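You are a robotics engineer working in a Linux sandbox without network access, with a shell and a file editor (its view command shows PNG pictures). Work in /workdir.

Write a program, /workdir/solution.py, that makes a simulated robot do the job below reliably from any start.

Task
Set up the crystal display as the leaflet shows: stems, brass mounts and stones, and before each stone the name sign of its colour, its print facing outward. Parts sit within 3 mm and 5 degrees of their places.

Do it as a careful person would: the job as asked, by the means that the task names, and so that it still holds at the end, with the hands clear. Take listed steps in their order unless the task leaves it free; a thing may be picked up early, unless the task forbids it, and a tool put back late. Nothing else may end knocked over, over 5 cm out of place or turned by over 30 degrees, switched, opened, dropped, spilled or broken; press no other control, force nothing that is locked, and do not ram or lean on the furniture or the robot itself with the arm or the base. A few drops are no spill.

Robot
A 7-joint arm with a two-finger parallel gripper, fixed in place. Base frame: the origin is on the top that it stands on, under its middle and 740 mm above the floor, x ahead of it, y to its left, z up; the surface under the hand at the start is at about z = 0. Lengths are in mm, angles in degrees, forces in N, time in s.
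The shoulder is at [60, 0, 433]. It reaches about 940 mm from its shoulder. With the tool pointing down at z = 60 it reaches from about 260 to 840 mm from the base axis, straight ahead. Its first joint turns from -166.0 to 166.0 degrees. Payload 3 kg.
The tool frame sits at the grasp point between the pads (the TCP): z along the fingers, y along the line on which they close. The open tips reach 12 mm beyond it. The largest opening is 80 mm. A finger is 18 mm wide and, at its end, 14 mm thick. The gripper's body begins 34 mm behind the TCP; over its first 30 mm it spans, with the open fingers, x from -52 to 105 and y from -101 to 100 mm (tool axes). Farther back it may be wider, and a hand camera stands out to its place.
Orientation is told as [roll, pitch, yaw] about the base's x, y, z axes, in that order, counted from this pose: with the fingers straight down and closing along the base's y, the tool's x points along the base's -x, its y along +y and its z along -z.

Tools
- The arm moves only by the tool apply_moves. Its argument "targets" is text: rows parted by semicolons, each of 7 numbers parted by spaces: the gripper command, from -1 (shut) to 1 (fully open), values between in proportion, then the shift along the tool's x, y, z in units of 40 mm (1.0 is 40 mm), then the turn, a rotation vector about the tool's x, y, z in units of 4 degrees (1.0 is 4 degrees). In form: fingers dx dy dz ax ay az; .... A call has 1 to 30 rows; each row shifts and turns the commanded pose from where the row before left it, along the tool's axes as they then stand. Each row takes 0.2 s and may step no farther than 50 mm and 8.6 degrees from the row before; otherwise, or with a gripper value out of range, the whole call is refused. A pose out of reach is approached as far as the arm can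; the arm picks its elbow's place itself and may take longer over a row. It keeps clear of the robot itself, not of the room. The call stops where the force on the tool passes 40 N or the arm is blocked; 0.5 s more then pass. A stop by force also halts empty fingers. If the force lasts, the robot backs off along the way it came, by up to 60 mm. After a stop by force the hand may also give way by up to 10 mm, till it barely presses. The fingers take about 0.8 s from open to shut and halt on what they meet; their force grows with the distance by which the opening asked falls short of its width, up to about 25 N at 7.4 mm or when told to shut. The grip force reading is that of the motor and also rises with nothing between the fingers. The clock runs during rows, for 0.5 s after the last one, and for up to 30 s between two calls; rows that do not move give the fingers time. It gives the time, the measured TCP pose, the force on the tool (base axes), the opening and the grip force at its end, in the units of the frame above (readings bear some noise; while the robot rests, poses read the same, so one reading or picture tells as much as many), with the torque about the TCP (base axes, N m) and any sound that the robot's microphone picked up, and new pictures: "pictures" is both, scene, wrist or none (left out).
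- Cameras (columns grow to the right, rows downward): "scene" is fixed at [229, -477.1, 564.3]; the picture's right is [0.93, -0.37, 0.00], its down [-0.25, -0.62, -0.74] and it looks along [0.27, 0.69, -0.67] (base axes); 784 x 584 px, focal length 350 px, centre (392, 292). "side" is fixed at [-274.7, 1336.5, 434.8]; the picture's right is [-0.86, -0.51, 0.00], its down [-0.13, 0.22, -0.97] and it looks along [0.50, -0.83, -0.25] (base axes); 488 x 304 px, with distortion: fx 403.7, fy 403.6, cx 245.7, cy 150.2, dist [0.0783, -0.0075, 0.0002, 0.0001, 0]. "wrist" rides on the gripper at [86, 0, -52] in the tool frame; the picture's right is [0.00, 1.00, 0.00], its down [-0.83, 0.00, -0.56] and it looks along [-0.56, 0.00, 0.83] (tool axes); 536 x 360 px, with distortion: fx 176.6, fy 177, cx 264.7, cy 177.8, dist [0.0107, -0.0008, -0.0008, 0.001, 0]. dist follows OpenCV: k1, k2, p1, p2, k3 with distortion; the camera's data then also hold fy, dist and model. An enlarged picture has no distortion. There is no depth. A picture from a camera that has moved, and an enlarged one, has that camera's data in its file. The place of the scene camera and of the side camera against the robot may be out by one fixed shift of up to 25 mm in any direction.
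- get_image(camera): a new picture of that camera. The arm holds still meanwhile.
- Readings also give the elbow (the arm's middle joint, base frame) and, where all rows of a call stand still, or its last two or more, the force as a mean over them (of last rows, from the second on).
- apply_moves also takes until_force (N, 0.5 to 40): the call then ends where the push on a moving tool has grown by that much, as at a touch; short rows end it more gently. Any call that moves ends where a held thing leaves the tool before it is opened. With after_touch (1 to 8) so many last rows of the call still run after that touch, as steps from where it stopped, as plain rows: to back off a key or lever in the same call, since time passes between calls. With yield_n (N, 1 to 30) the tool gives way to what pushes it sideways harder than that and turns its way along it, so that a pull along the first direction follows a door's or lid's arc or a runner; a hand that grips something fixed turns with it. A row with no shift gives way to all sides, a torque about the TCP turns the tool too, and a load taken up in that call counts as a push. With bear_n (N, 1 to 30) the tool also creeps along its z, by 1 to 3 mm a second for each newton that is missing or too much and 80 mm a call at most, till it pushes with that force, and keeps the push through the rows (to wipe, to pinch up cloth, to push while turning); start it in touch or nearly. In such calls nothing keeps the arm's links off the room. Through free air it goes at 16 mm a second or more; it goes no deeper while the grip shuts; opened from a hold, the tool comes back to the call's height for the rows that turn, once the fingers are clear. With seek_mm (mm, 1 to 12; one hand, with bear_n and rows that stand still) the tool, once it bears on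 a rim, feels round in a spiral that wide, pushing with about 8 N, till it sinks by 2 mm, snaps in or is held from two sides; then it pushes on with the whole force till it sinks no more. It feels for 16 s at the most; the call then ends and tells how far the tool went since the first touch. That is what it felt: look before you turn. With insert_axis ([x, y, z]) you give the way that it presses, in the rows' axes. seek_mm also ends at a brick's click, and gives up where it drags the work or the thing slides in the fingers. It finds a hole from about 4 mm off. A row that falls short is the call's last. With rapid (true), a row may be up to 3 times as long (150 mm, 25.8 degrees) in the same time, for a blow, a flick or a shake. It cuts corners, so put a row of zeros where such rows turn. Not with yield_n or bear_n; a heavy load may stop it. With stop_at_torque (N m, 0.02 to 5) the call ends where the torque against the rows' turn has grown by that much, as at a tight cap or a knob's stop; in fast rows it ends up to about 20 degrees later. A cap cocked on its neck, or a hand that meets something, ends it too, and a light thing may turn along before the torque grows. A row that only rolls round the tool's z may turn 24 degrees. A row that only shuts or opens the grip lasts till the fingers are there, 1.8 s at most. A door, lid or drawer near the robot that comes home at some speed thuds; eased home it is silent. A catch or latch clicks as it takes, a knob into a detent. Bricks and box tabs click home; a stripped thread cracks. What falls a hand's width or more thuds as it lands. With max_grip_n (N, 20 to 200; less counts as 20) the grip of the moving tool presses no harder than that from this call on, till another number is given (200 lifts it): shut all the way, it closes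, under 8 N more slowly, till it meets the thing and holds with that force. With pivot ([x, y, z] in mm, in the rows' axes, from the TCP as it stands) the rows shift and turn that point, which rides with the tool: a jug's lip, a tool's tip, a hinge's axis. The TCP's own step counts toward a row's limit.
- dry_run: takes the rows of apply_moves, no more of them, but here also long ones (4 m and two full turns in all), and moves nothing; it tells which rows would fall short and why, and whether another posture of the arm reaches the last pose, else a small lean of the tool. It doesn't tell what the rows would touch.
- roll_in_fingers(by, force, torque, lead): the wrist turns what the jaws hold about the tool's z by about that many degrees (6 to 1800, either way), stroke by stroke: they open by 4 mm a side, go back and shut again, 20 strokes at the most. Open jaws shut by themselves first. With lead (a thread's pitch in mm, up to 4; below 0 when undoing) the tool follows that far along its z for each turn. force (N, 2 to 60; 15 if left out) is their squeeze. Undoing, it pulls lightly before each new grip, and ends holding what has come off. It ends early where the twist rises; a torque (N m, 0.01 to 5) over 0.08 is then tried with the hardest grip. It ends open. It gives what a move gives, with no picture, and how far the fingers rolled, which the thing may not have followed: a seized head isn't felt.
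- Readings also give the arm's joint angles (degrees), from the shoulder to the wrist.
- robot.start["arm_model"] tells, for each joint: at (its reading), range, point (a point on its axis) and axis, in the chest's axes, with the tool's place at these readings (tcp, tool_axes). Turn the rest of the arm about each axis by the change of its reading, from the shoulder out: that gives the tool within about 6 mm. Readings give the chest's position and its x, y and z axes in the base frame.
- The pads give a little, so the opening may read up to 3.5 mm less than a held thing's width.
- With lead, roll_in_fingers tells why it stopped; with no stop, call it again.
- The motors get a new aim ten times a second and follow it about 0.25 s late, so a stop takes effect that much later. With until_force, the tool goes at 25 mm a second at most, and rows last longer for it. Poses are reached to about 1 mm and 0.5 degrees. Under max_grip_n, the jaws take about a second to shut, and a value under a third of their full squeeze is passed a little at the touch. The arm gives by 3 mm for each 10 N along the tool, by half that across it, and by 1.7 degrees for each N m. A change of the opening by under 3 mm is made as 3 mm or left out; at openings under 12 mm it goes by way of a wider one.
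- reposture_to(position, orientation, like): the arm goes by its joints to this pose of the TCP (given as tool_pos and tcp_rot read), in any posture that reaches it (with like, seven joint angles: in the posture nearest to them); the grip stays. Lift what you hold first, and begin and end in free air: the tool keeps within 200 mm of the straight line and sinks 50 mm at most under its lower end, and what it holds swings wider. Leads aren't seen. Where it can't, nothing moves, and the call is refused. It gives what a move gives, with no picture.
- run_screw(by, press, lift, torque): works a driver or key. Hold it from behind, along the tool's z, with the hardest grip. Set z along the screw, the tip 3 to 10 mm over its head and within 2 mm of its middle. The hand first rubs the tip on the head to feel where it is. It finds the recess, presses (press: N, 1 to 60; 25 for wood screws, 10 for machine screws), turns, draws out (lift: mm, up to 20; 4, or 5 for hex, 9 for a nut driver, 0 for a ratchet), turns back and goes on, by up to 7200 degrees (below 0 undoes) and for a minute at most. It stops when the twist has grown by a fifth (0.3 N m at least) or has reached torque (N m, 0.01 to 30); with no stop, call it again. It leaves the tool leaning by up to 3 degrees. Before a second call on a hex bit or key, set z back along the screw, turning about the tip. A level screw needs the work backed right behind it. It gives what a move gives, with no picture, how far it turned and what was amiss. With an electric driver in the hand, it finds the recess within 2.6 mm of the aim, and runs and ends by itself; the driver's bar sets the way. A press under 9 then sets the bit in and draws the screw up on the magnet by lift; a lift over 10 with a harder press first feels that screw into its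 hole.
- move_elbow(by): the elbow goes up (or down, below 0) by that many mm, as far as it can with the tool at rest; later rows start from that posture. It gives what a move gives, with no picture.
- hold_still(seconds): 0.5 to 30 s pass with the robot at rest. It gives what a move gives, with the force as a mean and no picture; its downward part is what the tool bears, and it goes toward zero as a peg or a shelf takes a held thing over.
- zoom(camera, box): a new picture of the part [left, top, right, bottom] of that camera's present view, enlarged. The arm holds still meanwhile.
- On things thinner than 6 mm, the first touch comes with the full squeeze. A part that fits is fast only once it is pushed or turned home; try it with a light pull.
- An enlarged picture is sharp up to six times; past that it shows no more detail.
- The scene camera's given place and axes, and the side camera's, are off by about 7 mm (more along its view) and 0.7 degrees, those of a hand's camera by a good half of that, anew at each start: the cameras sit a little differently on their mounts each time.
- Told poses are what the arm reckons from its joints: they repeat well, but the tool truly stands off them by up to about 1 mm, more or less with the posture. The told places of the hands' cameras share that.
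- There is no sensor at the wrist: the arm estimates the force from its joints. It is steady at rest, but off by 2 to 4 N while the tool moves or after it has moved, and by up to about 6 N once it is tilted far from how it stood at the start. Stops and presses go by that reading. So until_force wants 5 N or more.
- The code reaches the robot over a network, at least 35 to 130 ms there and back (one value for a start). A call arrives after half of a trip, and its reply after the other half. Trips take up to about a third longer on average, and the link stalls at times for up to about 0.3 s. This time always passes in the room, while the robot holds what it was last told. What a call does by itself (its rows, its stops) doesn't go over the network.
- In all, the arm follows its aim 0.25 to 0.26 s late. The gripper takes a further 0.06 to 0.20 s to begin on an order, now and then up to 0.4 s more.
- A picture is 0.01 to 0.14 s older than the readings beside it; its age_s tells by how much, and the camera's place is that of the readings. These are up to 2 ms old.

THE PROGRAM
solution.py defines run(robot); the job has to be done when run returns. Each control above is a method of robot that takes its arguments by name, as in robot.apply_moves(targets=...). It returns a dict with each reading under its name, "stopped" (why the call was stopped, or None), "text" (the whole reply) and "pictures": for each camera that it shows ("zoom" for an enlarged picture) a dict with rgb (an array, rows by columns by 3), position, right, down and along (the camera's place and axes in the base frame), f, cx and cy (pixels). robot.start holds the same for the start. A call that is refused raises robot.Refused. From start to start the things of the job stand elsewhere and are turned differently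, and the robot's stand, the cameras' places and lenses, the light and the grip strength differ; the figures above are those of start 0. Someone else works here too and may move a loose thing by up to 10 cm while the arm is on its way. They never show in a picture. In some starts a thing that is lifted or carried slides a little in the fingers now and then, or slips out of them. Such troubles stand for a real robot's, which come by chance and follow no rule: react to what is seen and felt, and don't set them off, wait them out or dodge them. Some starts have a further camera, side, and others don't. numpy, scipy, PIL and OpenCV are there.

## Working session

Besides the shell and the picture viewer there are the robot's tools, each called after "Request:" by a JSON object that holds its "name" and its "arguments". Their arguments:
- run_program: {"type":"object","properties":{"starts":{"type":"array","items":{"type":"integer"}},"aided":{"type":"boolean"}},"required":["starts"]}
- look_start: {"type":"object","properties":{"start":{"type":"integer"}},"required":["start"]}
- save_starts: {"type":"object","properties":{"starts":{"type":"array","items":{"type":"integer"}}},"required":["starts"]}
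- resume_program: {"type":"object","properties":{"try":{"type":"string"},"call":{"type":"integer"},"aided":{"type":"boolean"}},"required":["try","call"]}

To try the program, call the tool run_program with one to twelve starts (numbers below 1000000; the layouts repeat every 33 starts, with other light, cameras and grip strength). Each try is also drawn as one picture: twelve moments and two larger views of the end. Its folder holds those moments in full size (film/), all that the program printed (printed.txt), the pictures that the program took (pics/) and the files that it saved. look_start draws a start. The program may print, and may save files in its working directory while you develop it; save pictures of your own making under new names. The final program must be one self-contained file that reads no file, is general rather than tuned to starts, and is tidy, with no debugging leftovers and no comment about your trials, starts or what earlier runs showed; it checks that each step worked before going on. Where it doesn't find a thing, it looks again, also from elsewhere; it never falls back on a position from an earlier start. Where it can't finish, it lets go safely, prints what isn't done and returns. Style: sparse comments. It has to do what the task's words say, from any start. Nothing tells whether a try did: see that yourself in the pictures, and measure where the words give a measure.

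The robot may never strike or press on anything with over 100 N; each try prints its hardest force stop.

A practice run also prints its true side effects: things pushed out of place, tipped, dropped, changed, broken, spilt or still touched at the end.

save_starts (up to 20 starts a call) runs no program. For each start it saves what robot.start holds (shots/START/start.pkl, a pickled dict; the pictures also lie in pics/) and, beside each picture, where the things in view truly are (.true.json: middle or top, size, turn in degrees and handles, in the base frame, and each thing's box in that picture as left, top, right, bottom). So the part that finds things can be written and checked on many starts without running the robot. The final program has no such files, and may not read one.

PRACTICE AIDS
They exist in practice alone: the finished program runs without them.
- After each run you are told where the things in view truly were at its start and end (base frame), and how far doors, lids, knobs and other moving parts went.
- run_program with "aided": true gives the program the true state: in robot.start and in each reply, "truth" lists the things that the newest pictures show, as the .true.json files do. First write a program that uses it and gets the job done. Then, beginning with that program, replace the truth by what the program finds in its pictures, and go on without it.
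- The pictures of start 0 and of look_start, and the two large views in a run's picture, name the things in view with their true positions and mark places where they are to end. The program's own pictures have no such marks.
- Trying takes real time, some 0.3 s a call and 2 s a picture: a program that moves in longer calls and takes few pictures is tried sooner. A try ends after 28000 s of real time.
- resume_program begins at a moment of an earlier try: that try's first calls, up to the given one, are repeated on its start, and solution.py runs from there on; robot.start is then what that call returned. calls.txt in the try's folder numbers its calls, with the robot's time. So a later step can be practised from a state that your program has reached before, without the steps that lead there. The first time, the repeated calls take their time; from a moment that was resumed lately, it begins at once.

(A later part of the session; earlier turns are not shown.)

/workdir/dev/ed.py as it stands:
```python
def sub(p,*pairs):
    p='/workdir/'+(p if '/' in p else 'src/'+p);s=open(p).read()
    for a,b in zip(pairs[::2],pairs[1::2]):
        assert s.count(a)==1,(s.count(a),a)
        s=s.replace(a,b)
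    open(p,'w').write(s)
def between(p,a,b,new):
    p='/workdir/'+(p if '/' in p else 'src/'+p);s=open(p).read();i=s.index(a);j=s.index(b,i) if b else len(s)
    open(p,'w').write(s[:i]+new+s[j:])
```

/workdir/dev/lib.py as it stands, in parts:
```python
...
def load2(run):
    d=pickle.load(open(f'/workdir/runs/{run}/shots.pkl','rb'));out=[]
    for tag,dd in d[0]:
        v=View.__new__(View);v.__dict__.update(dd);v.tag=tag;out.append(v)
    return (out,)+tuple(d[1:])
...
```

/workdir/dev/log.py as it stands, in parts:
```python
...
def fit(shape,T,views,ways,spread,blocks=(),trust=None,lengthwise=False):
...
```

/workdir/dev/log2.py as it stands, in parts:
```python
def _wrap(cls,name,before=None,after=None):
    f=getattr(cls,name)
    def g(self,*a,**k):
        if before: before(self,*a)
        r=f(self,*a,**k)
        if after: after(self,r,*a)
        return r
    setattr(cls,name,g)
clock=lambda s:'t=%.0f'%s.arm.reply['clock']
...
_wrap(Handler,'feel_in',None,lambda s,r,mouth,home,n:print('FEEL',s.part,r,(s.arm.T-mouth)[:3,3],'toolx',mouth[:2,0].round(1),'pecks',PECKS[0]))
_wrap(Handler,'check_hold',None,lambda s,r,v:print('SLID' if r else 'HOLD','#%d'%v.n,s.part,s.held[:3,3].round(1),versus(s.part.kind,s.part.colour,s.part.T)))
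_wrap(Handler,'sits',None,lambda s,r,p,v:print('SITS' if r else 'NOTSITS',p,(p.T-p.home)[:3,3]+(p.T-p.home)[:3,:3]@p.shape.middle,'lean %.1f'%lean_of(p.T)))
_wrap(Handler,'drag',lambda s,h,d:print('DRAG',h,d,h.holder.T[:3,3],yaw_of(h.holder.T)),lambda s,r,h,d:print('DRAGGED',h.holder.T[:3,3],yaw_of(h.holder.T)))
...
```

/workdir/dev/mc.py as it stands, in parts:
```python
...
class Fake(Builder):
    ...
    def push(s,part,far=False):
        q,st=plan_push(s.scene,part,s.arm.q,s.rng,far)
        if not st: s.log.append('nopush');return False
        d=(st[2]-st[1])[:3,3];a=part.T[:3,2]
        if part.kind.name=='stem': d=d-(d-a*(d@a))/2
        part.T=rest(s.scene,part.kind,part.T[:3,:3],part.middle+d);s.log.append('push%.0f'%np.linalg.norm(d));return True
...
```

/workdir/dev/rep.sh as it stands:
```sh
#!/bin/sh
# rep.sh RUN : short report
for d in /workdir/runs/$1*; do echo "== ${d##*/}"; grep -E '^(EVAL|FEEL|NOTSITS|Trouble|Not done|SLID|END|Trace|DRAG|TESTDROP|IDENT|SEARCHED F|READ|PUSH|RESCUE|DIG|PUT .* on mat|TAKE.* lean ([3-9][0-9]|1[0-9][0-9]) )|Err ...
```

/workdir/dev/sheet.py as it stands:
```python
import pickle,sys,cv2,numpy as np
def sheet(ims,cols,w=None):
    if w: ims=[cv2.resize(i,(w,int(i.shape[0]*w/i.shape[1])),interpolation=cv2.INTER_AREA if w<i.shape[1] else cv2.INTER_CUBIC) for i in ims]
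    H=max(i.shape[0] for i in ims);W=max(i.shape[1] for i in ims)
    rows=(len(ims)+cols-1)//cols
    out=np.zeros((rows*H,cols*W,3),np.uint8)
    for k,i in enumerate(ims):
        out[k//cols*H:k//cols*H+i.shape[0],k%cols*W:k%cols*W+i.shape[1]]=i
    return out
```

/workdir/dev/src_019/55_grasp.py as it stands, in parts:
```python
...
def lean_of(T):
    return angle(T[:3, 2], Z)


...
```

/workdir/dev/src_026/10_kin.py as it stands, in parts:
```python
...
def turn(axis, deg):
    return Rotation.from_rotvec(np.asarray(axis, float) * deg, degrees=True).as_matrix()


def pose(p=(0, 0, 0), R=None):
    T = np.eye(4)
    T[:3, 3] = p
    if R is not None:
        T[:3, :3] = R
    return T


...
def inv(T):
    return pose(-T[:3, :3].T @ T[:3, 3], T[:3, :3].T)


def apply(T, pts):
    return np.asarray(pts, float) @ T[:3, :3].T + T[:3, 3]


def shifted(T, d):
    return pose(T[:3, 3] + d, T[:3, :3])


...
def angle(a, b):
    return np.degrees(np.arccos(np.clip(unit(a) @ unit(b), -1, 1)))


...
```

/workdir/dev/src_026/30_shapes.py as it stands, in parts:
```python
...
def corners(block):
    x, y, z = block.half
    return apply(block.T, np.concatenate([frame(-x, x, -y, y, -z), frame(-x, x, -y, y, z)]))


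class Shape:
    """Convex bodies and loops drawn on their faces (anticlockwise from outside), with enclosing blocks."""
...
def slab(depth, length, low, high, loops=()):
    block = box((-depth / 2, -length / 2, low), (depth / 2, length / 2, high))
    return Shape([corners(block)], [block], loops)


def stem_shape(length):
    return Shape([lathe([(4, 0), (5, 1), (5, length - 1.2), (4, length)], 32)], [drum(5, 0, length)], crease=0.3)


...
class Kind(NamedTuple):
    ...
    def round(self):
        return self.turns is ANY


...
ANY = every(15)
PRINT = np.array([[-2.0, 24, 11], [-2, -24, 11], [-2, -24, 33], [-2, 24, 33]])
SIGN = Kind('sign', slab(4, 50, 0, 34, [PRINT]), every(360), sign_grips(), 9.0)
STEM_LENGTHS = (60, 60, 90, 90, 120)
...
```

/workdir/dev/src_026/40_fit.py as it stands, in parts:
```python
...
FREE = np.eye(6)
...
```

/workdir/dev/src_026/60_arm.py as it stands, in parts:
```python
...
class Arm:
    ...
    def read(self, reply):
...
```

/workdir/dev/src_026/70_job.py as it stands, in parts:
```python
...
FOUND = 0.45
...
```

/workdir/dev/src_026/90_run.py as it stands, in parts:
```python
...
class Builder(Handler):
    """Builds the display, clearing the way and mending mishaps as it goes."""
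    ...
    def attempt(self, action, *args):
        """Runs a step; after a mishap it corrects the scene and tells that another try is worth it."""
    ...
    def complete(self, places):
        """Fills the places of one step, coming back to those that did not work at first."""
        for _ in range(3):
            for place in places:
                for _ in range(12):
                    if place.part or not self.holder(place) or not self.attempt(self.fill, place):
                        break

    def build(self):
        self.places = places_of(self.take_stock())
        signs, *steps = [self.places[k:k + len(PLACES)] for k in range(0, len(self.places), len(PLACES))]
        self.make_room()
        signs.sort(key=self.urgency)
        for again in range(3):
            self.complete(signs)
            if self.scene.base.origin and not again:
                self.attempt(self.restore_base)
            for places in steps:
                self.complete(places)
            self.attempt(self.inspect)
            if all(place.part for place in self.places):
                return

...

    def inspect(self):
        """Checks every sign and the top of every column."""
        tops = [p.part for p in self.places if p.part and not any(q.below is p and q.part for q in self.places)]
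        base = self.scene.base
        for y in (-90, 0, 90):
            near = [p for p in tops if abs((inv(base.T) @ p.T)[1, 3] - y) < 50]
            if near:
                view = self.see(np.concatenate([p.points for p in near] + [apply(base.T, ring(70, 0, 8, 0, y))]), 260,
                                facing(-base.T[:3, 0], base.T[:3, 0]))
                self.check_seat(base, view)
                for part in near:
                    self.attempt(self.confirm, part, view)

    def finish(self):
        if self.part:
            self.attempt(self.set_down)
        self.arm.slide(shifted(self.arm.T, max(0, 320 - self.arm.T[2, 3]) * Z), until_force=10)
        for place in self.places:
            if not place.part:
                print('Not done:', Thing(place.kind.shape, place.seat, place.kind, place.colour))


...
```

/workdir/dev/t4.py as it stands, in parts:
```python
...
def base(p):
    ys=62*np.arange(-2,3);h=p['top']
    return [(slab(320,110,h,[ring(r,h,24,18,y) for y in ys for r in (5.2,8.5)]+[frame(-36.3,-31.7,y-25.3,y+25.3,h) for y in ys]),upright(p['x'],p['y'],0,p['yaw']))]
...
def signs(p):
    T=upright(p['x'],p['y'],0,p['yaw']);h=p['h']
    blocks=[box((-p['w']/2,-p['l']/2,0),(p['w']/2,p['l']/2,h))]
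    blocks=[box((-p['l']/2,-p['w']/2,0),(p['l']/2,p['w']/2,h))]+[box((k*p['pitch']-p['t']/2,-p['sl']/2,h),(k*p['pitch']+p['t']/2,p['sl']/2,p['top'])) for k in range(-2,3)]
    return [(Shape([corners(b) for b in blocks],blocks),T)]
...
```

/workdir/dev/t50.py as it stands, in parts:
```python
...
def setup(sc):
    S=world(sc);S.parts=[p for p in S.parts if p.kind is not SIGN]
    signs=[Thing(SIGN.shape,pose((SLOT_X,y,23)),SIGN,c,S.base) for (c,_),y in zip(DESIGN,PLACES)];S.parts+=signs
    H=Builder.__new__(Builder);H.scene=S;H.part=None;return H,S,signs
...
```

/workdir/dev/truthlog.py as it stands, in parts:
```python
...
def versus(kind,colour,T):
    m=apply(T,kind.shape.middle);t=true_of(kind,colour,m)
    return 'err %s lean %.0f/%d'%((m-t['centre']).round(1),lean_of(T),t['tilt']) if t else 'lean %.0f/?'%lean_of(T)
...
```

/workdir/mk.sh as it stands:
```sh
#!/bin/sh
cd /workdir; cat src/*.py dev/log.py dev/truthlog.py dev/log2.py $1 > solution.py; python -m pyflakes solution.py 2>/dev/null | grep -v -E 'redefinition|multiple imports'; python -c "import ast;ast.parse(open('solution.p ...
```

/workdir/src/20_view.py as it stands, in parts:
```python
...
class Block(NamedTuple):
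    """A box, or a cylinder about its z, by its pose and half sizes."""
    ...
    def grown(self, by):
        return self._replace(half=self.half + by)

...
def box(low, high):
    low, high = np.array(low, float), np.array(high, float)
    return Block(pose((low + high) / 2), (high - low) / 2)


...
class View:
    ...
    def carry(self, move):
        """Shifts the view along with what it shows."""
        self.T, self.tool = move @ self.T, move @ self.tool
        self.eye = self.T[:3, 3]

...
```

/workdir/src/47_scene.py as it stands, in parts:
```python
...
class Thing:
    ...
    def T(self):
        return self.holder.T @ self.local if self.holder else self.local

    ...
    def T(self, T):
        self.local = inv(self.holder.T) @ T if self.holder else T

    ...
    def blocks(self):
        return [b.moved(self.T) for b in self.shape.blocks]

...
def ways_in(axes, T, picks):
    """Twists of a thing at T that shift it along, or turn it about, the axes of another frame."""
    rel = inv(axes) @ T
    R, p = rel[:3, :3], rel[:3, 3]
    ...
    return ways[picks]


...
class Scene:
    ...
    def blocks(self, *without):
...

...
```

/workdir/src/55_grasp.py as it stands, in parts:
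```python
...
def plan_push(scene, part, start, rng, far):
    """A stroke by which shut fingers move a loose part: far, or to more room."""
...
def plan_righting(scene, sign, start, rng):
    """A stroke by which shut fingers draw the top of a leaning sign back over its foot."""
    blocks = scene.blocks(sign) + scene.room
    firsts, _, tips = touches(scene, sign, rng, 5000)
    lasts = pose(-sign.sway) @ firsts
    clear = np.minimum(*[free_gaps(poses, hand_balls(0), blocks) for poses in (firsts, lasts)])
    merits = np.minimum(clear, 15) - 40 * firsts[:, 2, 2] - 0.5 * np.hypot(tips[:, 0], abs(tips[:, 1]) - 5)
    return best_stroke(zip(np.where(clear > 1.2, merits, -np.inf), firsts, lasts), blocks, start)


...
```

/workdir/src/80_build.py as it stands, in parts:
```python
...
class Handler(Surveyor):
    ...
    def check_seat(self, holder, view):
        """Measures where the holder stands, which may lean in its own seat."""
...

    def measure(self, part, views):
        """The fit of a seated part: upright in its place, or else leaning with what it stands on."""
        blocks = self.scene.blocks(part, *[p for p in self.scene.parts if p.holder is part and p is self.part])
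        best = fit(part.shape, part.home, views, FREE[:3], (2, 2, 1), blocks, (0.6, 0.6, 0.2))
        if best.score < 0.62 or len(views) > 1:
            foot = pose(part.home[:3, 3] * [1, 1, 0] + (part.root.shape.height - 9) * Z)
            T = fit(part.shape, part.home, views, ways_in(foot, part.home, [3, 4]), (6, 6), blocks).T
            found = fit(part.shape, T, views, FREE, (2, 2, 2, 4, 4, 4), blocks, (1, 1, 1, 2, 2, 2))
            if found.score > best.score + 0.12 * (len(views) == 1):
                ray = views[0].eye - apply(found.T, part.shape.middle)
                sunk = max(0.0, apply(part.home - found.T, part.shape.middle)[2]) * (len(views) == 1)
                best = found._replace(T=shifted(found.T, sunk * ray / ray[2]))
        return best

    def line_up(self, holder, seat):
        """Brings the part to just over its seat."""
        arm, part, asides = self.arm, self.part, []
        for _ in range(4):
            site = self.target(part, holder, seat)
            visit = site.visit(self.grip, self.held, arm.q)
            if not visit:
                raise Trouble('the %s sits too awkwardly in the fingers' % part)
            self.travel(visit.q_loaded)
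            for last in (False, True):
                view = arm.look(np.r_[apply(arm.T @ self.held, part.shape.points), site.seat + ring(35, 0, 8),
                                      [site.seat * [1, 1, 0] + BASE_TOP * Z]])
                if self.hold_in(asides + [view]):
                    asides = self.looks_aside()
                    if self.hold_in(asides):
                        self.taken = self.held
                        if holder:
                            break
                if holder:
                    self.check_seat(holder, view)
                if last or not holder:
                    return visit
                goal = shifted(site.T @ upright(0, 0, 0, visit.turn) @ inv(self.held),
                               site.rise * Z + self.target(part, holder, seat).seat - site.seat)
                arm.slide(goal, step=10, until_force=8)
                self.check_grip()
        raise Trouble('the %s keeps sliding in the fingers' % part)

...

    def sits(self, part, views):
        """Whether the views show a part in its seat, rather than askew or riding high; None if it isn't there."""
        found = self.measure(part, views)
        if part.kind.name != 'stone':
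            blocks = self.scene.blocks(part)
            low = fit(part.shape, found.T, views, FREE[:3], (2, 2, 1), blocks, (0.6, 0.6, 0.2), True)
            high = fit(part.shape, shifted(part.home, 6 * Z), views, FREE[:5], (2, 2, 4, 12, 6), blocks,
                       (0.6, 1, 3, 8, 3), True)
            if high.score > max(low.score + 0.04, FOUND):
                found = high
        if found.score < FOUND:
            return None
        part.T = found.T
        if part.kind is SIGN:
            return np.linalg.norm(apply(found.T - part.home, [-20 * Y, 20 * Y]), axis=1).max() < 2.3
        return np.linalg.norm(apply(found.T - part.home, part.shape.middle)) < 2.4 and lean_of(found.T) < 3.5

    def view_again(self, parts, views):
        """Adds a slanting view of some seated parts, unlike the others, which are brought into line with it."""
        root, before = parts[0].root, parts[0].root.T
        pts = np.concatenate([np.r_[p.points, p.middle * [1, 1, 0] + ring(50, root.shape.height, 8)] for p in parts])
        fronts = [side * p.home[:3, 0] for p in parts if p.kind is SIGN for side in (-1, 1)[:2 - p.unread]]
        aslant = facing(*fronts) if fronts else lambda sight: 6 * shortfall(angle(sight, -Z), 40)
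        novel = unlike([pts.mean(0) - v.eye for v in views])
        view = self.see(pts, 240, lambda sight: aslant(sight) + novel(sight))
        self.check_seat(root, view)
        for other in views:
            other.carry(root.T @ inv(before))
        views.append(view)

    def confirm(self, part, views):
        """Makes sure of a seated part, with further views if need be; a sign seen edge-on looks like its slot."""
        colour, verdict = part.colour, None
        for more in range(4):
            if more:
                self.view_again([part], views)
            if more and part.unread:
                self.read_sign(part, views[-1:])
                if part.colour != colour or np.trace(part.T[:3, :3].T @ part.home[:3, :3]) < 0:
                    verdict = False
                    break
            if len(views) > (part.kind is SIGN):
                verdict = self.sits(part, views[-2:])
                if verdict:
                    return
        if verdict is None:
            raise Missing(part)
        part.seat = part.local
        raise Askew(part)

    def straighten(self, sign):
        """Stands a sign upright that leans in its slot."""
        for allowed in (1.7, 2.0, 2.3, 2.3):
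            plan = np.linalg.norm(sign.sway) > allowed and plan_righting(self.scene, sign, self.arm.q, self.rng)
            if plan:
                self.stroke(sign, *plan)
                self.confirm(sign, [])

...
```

View /tmp/a.png

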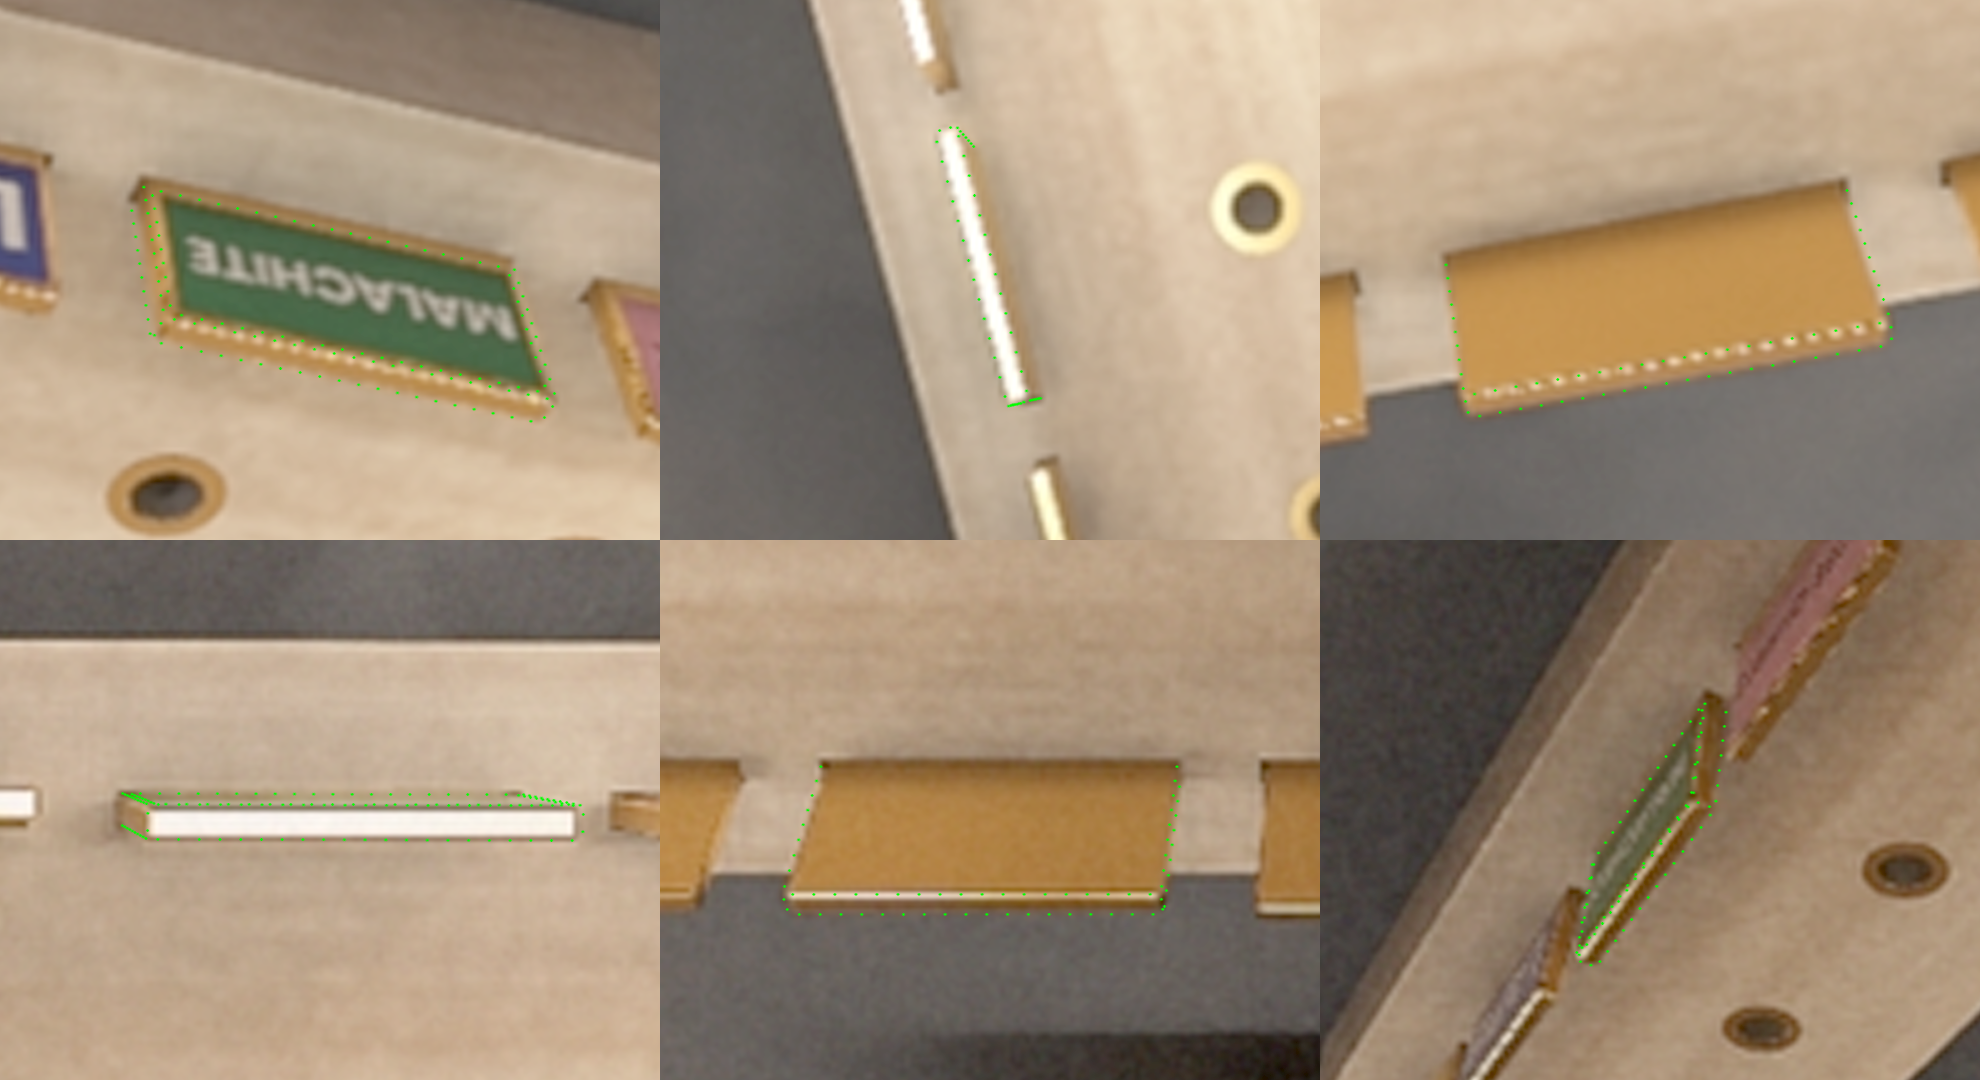

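```bash
cd /workdir; cat > dev/t52.py <<'E'
from lib import *
exec(open('/workdir/dev/t50.py').read().split('for run,sets')[0].split('\n',1)[1])
def signshape(b,z0,z1,y,h=34,crease=0.25,half=25):
    full=np.array([2,half,h/2]);pts=np.concatenate([corners(Block(pose(h/2*Z),full-b*(1-a))) for a in np.eye(3)]) if b else corners(Block(pose(h/2*Z),full))
    return Shape([pts],SIGN.shape.blocks,[np.array([[-2.0,y,z0],[-2,-y,z0],[-2,-y,z1],[-2,y,z1]])],crease)
DATA=[]
for run,sets in (('027_start36',(81,94,107)),('027_start70',(55,))):
    V,err,sc,F=load2(run)[:4];H,S,signs=setup(sc);B=S.base.T.copy()
    for n0 in sets:
        for half in (0,1):
            vs=V[n0+4*half:n0+4*half+4]
            for v in vs:
                S.base.T=B;H.check_seat(S.base,v);v.carry(B@inv(S.base.T))
            S.base.T=B
            for p in (signs[2:4] if half==0 else signs[:3]):
                t=[t for v in vs for t in v.truth if t['name']==p.colour+' name sign'][0];DATA.append((p.home,vs,S.blocks(p),t['tilt']))
def total(par):
    sh=signshape(*par);fs=[fit(sh,T,vs,FREE[:3],(1,1,1),bl) for T,vs,bl,t in DATA if t==0]
    d=np.array([(inv(T)@f.T)[:3,3] for f,T in zip(fs,[d[0] for d in DATA if d[3]==0])])
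    return np.mean([f.score for f in fs]),d.mean(0),d.std(0)
if __name__=='__main__':
  par=[0,11,33,24,34,0.5,25];print(par,total(par))
  par=[0.7,11,33,24,34,0.25,25]
  for rnd in range(2):
    for k,steps in ((0,(-.3,.3)),(1,(-.4,.4,.8)),(2,(-.8,-.4,.3)),(3,(-.8,-.4,.3)),(4,(-.3,.3))):
        best=total(par)[0],par
        for s in steps:
            q=list(par);q[k]+=s;best=max(best,(total(q)[0],q))
        par=best[1]
    print(np.round(par,2),total(par))
E
time python dev/t52.py
```

```text
[0, 11, 33, 24, 34, 0.5, 25] (np.float64(0.727108825005194), array([ 0.26, -0.06, -0.6 ]), array([0.33, 0.25, 0.56]))
[ 0.7  11.4  33.   23.6  34.    0.25 25.  ] (np.float64(0.7647155149843617), array([ 0.16, -0.05, -0.27]), array([0.3 , 0.31, 0.63]))
[ 0.7  11.4  33.   23.6  34.    0.25 25.  ] (np.float64(0.7647155149843617), array([ 0.16, -0.05, -0.27]), array([0.3 , 0.31, 0.63]))
real	0m21.369s
user	0m22.815s
sys	0m0.159s
```

```bash
cd /workdir; cat > dev/t53.py <<'E'
from t52 import *
sh=signshape(0.7,11.3,32.8,23.6)
def sway(T,vs,bl,mode):
    foot=pose(T[:3,3]+2*Z,T[:3,:3]);W=ways_in(foot,T,[0,1,2,4])
    f=fit(sh,T,vs,W,(0.6,1,0.6,8),bl,mode)
    return (inv(T)@f.T)[0]@[0,0,34,1],f.score
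for mode in ((0.3,0.5,0.2,4),(0.1,0.5,0.05,4),(0.1,0.5,0.3,4)):
  for combos in ([(0,),(1,),(2,),(3,)],list(itertools.combinations(range(4),2))):
    R={}
    for T,vs,bl,t in DATA:
        R.setdefault(t,[]).append([sway(T,[vs[k] for k in c],bl,mode)[0] for c in combos])
    print(mode,len(combos[0]))
    for t,r in sorted(R.items()): r=abs(np.array(r));print('  ',t,'min',r.min(0).round(1),'max',r.max(0).round(1))
E
time python dev/t53.py
```

```text
(0.3, 0.5, 0.2, 4) 1
   0 min [0.2 0.1 0.  0.1] max [0.6 0.7 5.3 0.7]
   4 min [1.3 1.3 0.8 1.5] max [2.3 2.1 5.4 2.2]
   6 min [2.5 1.2 1.2 1.3] max [3.2 2.7 5.5 2.9]
(0.3, 0.5, 0.2, 4) 2
   0 min [0.  0.  0.1 0.  0.  0. ] max [0.8 0.6 0.6 0.9 0.7 0.8]
   4 min [1.3 1.3 1.4 1.3 1.4 1.6] max [2.3 2.3 2.2 2.2 2.1 2.3]
   6 min [2.5 2.2 2.5 1.6 2.3 2.1] max [3.2 3.4 3.1 3.4 2.9 3.2]
(0.1, 0.5, 0.05, 4) 1
   0 min [0.2 0.1 0.  0.1] max [0.7 0.7 5.4 0.8]
   4 min [1.3 1.3 0.8 1.7] max [2.4 2.1 5.5 2.2]
   6 min [2.5 1.2 1.2 1.3] max [3.3 2.7 5.5 2.9]
(0.1, 0.5, 0.05, 4) 2
   0 min [0.  0.  0.1 0.  0.  0. ] max [0.8 0.6 0.6 0.5 0.7 0.7]
   4 min [1.3 1.3 1.4 1.3 1.4 1.5] max [2.4 2.3 2.3 2.2 2.1 2.3]
   6 min [2.5 2.4 2.5 1.6 2.3 2. ] max [3.2 3.4 3.2 3.4 2.9 3.1]
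(0.1, 0.5, 0.3, 4) 1
   0 min [0.1 0.1 0.  0.1] max [0.6 0.7 5.3 0.7]
   4 min [1.3 1.3 0.8 1.7] max [2.3 2.1 5.4 2.2]
   6 min [2.6 1.2 1.2 1.3] max [3.1 2.8 5.5 2.9]
(0.1, 0.5, 0.3, 4) 2
   0 min [0. 0. 0. 0. 0. 0.] max [0.7 0.8 0.5 0.9 0.7 0.8]
   4 min [1.3 1.3 1.4 1.3 1.4 1.4] max [2.2 2.3 2.3 2.2 2.1 2.3]
   6 min [2.4 2.2 2.5 1.7 2.3 2. ] max [3.1 3.4 3.  3.3 2.9 3.2]
real	0m19.205s
user	0m37.557s
sys	0m0.139s
```

```bash
cd /workdir; cat > /tmp/e.py <<'E'
import sys; sys.path.insert(0,'/workdir/dev')
from ed import *
sub('30_shapes.py','''def stem_shape(length):''','''def sign_shape():
    """A plate with bevelled edges and a print on the side of -x."""
    block = box((-2, -25, 0), (2, 25, 34))
    body = np.concatenate([corners(block.grown(0.7 * (axis - 1))) for axis in (X, Y, Z)])
    printed = np.array([[-2, 23.6, 11.3], [-2, -23.6, 11.3], [-2, -23.6, 32.8], [-2, 23.6, 32.8]])
    return Shape([body], [block], [printed], crease=0.25)


def stem_shape(length):''',
'''PRINT = np.array([[-2.0, 24, 11], [-2, -24, 11], [-2, -24, 33], [-2, 24, 33]])
''','',"slab(4, 50, 0, 34, [PRINT])","sign_shape()")
between('80_build.py','    def measure(','    def line_up(','''    def measure(self, part, views):
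        """The fit of a seated part; from one view it is taken to be upright unless it clearly leans."""
        shape, home, single = part.shape, part.home, len(views) == 1
        blocks = self.scene.blocks(part, *[p for p in self.scene.parts if p.holder is part and p is self.part])
        level = fit(shape, home, views, FREE[:3], (2, 2, 1), blocks, (0.6, 0.6, 0.2))
        if single and level.score > 0.62:
            return level
        if part.kind is SIGN:
            play = 8 if part.holder is self.scene.base else 14
            found = fit(shape, home, views, FREE[[0, 1, 2, 4]], (play / 12, 1.2, 0.6, play), blocks, (0.3, 0.5, 0.2, 4))
        else:
            foot = pose(home[:3, 3] * [1, 1, 0] + 22 * Z)
            T = fit(shape, home, views, ways_in(foot, home, [3, 4]), (5, 5), blocks).T
            found = fit(shape, T, views, FREE, (2, 2, 2, 4, 4, 4), blocks, (1, 1, 1, 2, 2, 2))
            ray = views[0].eye - apply(found.T, shape.middle)
            sunk = max(0.0, apply(home - found.T, shape.middle)[2]) * single
            found = found._replace(T=shifted(found.T, sunk * ray / ray[2]))
        return found if found.score > level.score + (0.12 if single else -0.05 * (part.kind is SIGN)) else level

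''')
between('80_build.py','    def sits(','    def view_again(','''    def sits(self, part, views):
        """Whether the views show a part in its seat, rather than askew or riding high; None if it isn't there."""
        shape, found = part.shape, self.measure(part, views)
        if part.kind.name != 'stone':
            blocks = self.scene.blocks(part)
            low = fit(shape, found.T, views, FREE[:3], (2, 2, 1), blocks, (0.6, 0.6, 0.2), True)
            high = fit(shape, shifted(part.home, 6 * Z), views, FREE[:5], (2, 2, 4, 12, 6), blocks,
                       (0.6, 1, 3, 8, 3), True)
            if high.score > max(low.score + 0.04, FOUND) and apply(high.T - part.home, shape.middle)[2] > 1.8:
                part.T = high.T
                return False
        if found.score < FOUND:
            return None
        part.T = found.T
        off = np.linalg.norm(apply(found.T - part.home, shape.middle))
        return part.kind is SIGN or (off < 2.4 and lean_of(found.T) < 3.5)

''')
sub('80_build.py',"verdict = self.sits(part, views[-2:])","verdict = self.sits(part, views[-3:])",
"for allowed in (1.7, 2.0, 2.3, 2.3):","for allowed in (1.2, 1.3, 1.5, 1.9):")
sub('55_grasp.py',"pose(-sign.sway) @ firsts","pose(-1.2 * sign.sway) @ firsts")
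between('90_run.py','    def inspect(','    def finish(','''    def inspect(self):
        """Checks every sign and the top of every column, and straightens the signs."""
        tops = [p.part for p in self.places if p.part and not any(q.below is p and q.part for q in self.places)]
        for y in (-90, 0, 90):
            near, views = [p for p in tops if abs((inv(self.scene.base.T) @ p.T)[1, 3] - y) < 50], []
            for _ in range(2 if near else 0):
                self.view_again(near, views)
            for part in near:
                self.attempt(self.confirm, part, list(views))
        for place in self.places:
            if place.kind is SIGN and place.part:
                self.attempt(self.straighten, place.part)

''')
sub('90_run.py','''                self.attempt(self.restore_base)
''','''                self.attempt(self.restore_base)
            if not again:
                self.attempt(self.inspect)
                self.complete(signs)
''')
sub('dev/log2.py',"_wrap(Handler,'check_hold',None,lambda s,r,v:print('SLID' if r else 'HOLD','#%d'%v.n,","_wrap(Handler,'hold_in',None,lambda s,r,v:print('SLID' if r else 'HOLD',[w.n for w in v],",
"'lean %.1f'%lean_of(p.T)))","'lean %.1f'%lean_of(p.T),'sway %.1f'%np.linalg.norm(p.sway),[w.n for w in v],versus(p.kind,p.colour,p.T)))\n_wrap(Handler,'stroke',lambda s,p,q,st:print('STROKE',p,(st[2]-st[1])[:3,3].round(1),'tilt %d'%angle(st[1][:3,2],-Z),clock(s)))")
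E
python /tmp/e.py; grep -n "faces" src/*.py; python - <<'E'
import sys; sys.path.insert(0,'/workdir/dev')
from lib import *
print(len(SIGN.shape.faces),len(SIGN.shape.edges))
E
```

```text
src/30_shapes.py:24:    """Convex bodies and loops drawn on their faces (anticlockwise from outside), with enclosing blocks."""
src/30_shapes.py:42:        self.faces = np.unique(ConvexHull(self.points).equations[:, :3].round(5), axis=0)
src/30_shapes.py:197:    faces = with_tips(*[Grip(90, 28, 4, 2 * (aside != 0), aside) for aside in (0, -17, 17)])
src/30_shapes.py:198:    faces.append(Grip(90, 28, 4, 1.5, pad=(0, 12), drop=6))
src/30_shapes.py:201:    return [g._replace(yaw=g.yaw + flip) for g in faces + ends for flip in (0, 180)]
src/47_scene.py:192:    faces = shape.faces @ R.as_matrix().transpose(0, 2, 1)
src/47_scene.py:193:    lowest = faces[np.arange(len(faces)), faces[:, :, 2].argmin(1)]
src/47_scene.py:200:    If it is resting, it lies on one of its faces on the top under it."""
src/80_build.py:87:        """The pads centre a part between them and turn it to their faces."""
26 52
```

```bash
cd /workdir; cat > /tmp/e.py <<'E'
import sys; sys.path.insert(0,'/workdir/dev')
from ed import *
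sub('30_shapes.py','''    return Shape([body], [block], [printed], crease=0.25)
''','''    shape = Shape([body], [block], [printed], crease=0.25)
    shape.faces = np.r_[np.eye(3), -np.eye(3)]
    return shape
''')
sub('dev/rep.sh','(EVAL|','(EVAL|TILT|STROKE|SHOVE|')
sub('dev/mc.py',"q,st=plan_push(s.scene,part,s.arm.q,s.rng,far)","q,st=plan_push(s.scene,part,s.arm.q,s.rng,far) or (None,None)")
E
python /tmp/e.py; cat > dev/e41.py <<'E'

_inspect=Builder.inspect
def inspect(B):
    for k in B.rng.permutation(5)[:3]:
        p=B.places[k].part
        if p:
            d=B.rng.choice([-3,3]);seat=p.local=p.seat;p.seat=seat@pose(R=turn(Y,np.degrees(d/34/1.2)))
            plan=plan_righting(B.scene,p,B.arm.q,B.rng);p.seat=seat;print('SHOVE',p,d,bool(plan))
            if plan: B.attempt(B.stroke,p,*plan)
            p.local=seat
    _inspect(B)
Builder.inspect=inspect
E
./mk.sh dev/e41.py
```

```text
(no output)
```

Request:
{"name": "run_program", "arguments": {"starts": [36,70,84], "aided": true}}

```text
start 36: the program ran to its end; ended at 1224 s after 822 calls; force stops 0; side effects: none; picture: runs/028_start36/film.png
truly, at the start (base frame, mm): short brass stem middle [316.0, 254.0, 42.0], turned -39.0 degrees; brass mount middle [424.0, 178.0, 13.0], turned 111.0 degrees; purple amethyst stone middle [717.0, -298.0, 33.0], turned 53.0 degrees; purple name sign middle [608.0, -132.0, 28.0], turned -48.0 degrees; medium brass stem middle [238.0, 317.0, 57.0], turned -39.0 degrees; brass mount middle [484.0, 113.0, 13.0], turned 138.0 degrees; pink rose quartz stone middle [323.0, -227.0, 22.0], turned -112.0 degrees; pink name sign middle [667.0, -78.0, 28.0], turned -48.0 degrees; long brass stem middle [199.0, 348.0, 72.0], turned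 -39.0 degrees; brass mount middle [352.0, 339.0, 13.0], turned 65.0 degrees; green malachite stone middle [528.0, 23.0, 29.0], turned 141.0 degrees; green name sign middle [549.0, -186.0, 28.0], turned -48.0 degrees; medium brass stem middle [355.0, 222.0, 57.0], turned -39.0 degrees; brass mount middle [223.0, 211.0, 13.0], turned -23.0 degrees; blue lapis stone middle [476.0, -257.0, 35.0], turned 34.0 degrees; blue name sign middle [637.0, -105.0, 28.0], turned -48.0 degrees
truly, at the end (base frame, mm): short brass stem middle [496.0, -75.0, 44.0], turned -135.0 degrees; brass mount middle [320.0, 101.0, 74.0], turned 80.0 degrees; purple amethyst stone middle [320.0, 101.0, 114.0], turned -105.0 degrees; purple name sign middle [284.0, 64.0, 40.0], turned -45.0 degrees; medium brass stem middle [365.0, 56.0, 59.0], turned -75.0 degrees; brass mount middle [497.0, -75.0, 74.0], turned 154.0 degrees; pink rose quartz stone middle [366.0, 56.0, 133.0], turned -65.0 degrees; pink name sign middle [328.0, 20.0, 40.0], turned -45.0 degrees; long brass stem middle [409.0, 13.0, 74.0], turned -105.0 degrees; brass mount middle [409.0, 13.0, 134.0], turned 20.0 degrees; green malachite stone middle [409.0, 14.0, 170.0], turned 174.0 degrees; green name sign middle [372.0, -24.0, 40.0], turned -45.0 degrees; medium brass stem middle [452.0, -31.0, 59.0], turned -119.0 degrees; brass mount middle [453.0, -31.0, 105.0], turned -85.0 degrees; blue lapis stone middle [453.0, -32.0, 147.0], turned 45.0 degrees; blue name sign middle [416.0, -68.0, 40.0], turned -45.0 degrees

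start 70: the program ran to its end; ended at 2038 s after 1535 calls; force stops 1, the hardest at 40 N; side effects: none; picture: runs/028_start70/film.png
truly, at the start (base frame, mm): short brass stem middle [410.0, 424.0, 42.0], turned -92.0 degrees; brass mount middle [144.0, 402.0, 13.0], turned -124.0 degrees; purple amethyst stone middle [305.0, -210.0, 33.0], turned 103.0 degrees; purple name sign middle [260.0, -53.0, 28.0], turned -93.0 degrees; medium brass stem middle [413.0, 524.0, 57.0], turned -92.0 degrees; brass mount middle [516.0, 401.0, 13.0], turned 77.0 degrees; pink rose quartz stone middle [409.0, 20.0, 22.0], turned 174.0 degrees; pink name sign middle [339.0, -57.0, 28.0], turned -93.0 degrees; long brass stem middle [415.0, 574.0, 72.0], turned -92.0 degrees; brass mount middle [208.0, 557.0, 13.0], turned 10.0 degrees; green malachite stone middle [144.0, -267.0, 29.0], turned -73.0 degrees; green name sign middle [180.0, -49.0, 28.0], turned -93.0 degrees; medium brass stem middle [409.0, 374.0, 57.0], turned -92.0 degrees; brass mount middle [399.0, 239.0, 13.0], turned -30.0 degrees; blue lapis stone middle [320.0, -137.0, 35.0], turned -115.0 degrees; blue name sign middle [299.0, -55.0, 28.0], turned -93.0 degrees
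truly, at the end (base frame, mm): short brass stem middle [298.0, 46.0, 44.0], turned -105.0 degrees; brass mount middle [298.0, 46.0, 75.0], turned 161.0 degrees; purple amethyst stone middle [299.0, 294.0, 114.0], turned -151.0 degrees; purple name sign middle [246.0, 294.0, 40.0], turned -90.0 degrees; medium brass stem middle [298.0, 232.0, 59.0], turned 75.0 degrees; brass mount middle [299.0, 107.0, 105.0], turned -8.0 degrees; pink rose quartz stone middle [298.0, 231.0, 133.0], turned -177.0 degrees; pink name sign middle [247.0, 232.0, 40.0], turned -90.0 degrees; long brass stem middle [298.0, 170.0, 74.0], turned -45.0 degrees; brass mount middle [298.0, 170.0, 134.0], turned 7.0 degrees; green malachite stone middle [297.0, 170.0, 170.0], turned 45.0 degrees; green name sign middle [246.0, 170.0, 40.0], turned -90.0 degrees; medium brass stem middle [298.0, 108.0, 59.0], turned -150.0 degrees; brass mount middle [298.0, 294.0, 74.0], turned -14.0 degrees; blue lapis stone middle [298.0, 107.0, 147.0], turned 0.0 degrees; blue name sign middle [246.0, 108.0, 40.0], turned -90.0 degrees

start 84: the program ran to its end; ended at 2029 s after 1343 calls; force stops 1, the hardest at 40 N; side effects: none; picture: runs/028_start84/film.png
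truly, at the start (base frame, mm): short brass stem middle [310.0, 35.0, 42.0], turned -90.0 degrees; brass mount middle [24.0, -214.0, 13.0], turned -2.0 degrees; purple amethyst stone middle [241.0, -572.0, 33.0], turned -87.0 degrees; purple name sign middle [207.0, -460.0, 28.0], turned -93.0 degrees; medium brass stem middle [310.0, 135.0, 57.0], turned -90.0 degrees; brass mount middle [323.0, -98.0, 13.0], turned -114.0 degrees; pink rose quartz stone middle [240.0, -758.0, 22.0], turned -26.0 degrees; pink name sign middle [287.0, -465.0, 28.0], turned -93.0 degrees; long brass stem middle [310.0, 185.0, 72.0], turned -90.0 degrees; brass mount middle [235.0, 235.0, 13.0], turned 88.0 degrees; green malachite stone middle [364.0, -582.0, 29.0], turned -170.0 degrees; green name sign middle [127.0, -456.0, 28.0], turned -93.0 degrees; medium brass stem middle [310.0, -15.0, 57.0], turned -90.0 degrees; brass mount middle [411.0, 205.0, 13.0], turned 113.0 degrees; blue lapis stone middle [220.0, -639.0, 35.0], turned -106.0 degrees; blue name sign middle [247.0, -463.0, 28.0], turned -93.0 degrees
truly, at the end (base frame, mm): short brass stem middle [199.0, -355.0, 44.0], turned -150.0 degrees; brass mount middle [199.0, -356.0, 74.0], turned 12.0 degrees; purple amethyst stone middle [199.0, -107.0, 114.0], turned -91.0 degrees; purple name sign middle [146.0, -107.0, 40.0], turned -90.0 degrees; medium brass stem middle [199.0, -169.0, 59.0], turned -89.0 degrees; brass mount middle [200.0, -107.0, 74.0], turned 18.0 degrees; pink rose quartz stone middle [199.0, -170.0, 133.0], turned 137.0 degrees; pink name sign middle [147.0, -168.0, 40.0], turned -90.0 degrees; long brass stem middle [199.0, -231.0, 74.0], turned 165.0 degrees; brass mount middle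 [198.0, -293.0, 105.0], turned -46.0 degrees; green malachite stone middle [199.0, -232.0, 170.0], turned -35.0 degrees; green name sign middle [147.0, -230.0, 40.0], turned -90.0 degrees; medium brass stem middle [199.0, -293.0, 59.0], turned -150.0 degrees; brass mount middle [198.0, -231.0, 134.0], turned 21.0 degrees; blue lapis stone middle [198.0, -293.0, 147.0], turned 89.0 degrees; blue name sign middle [147.0, -293.0, 40.0], turned -90.0 degrees
```

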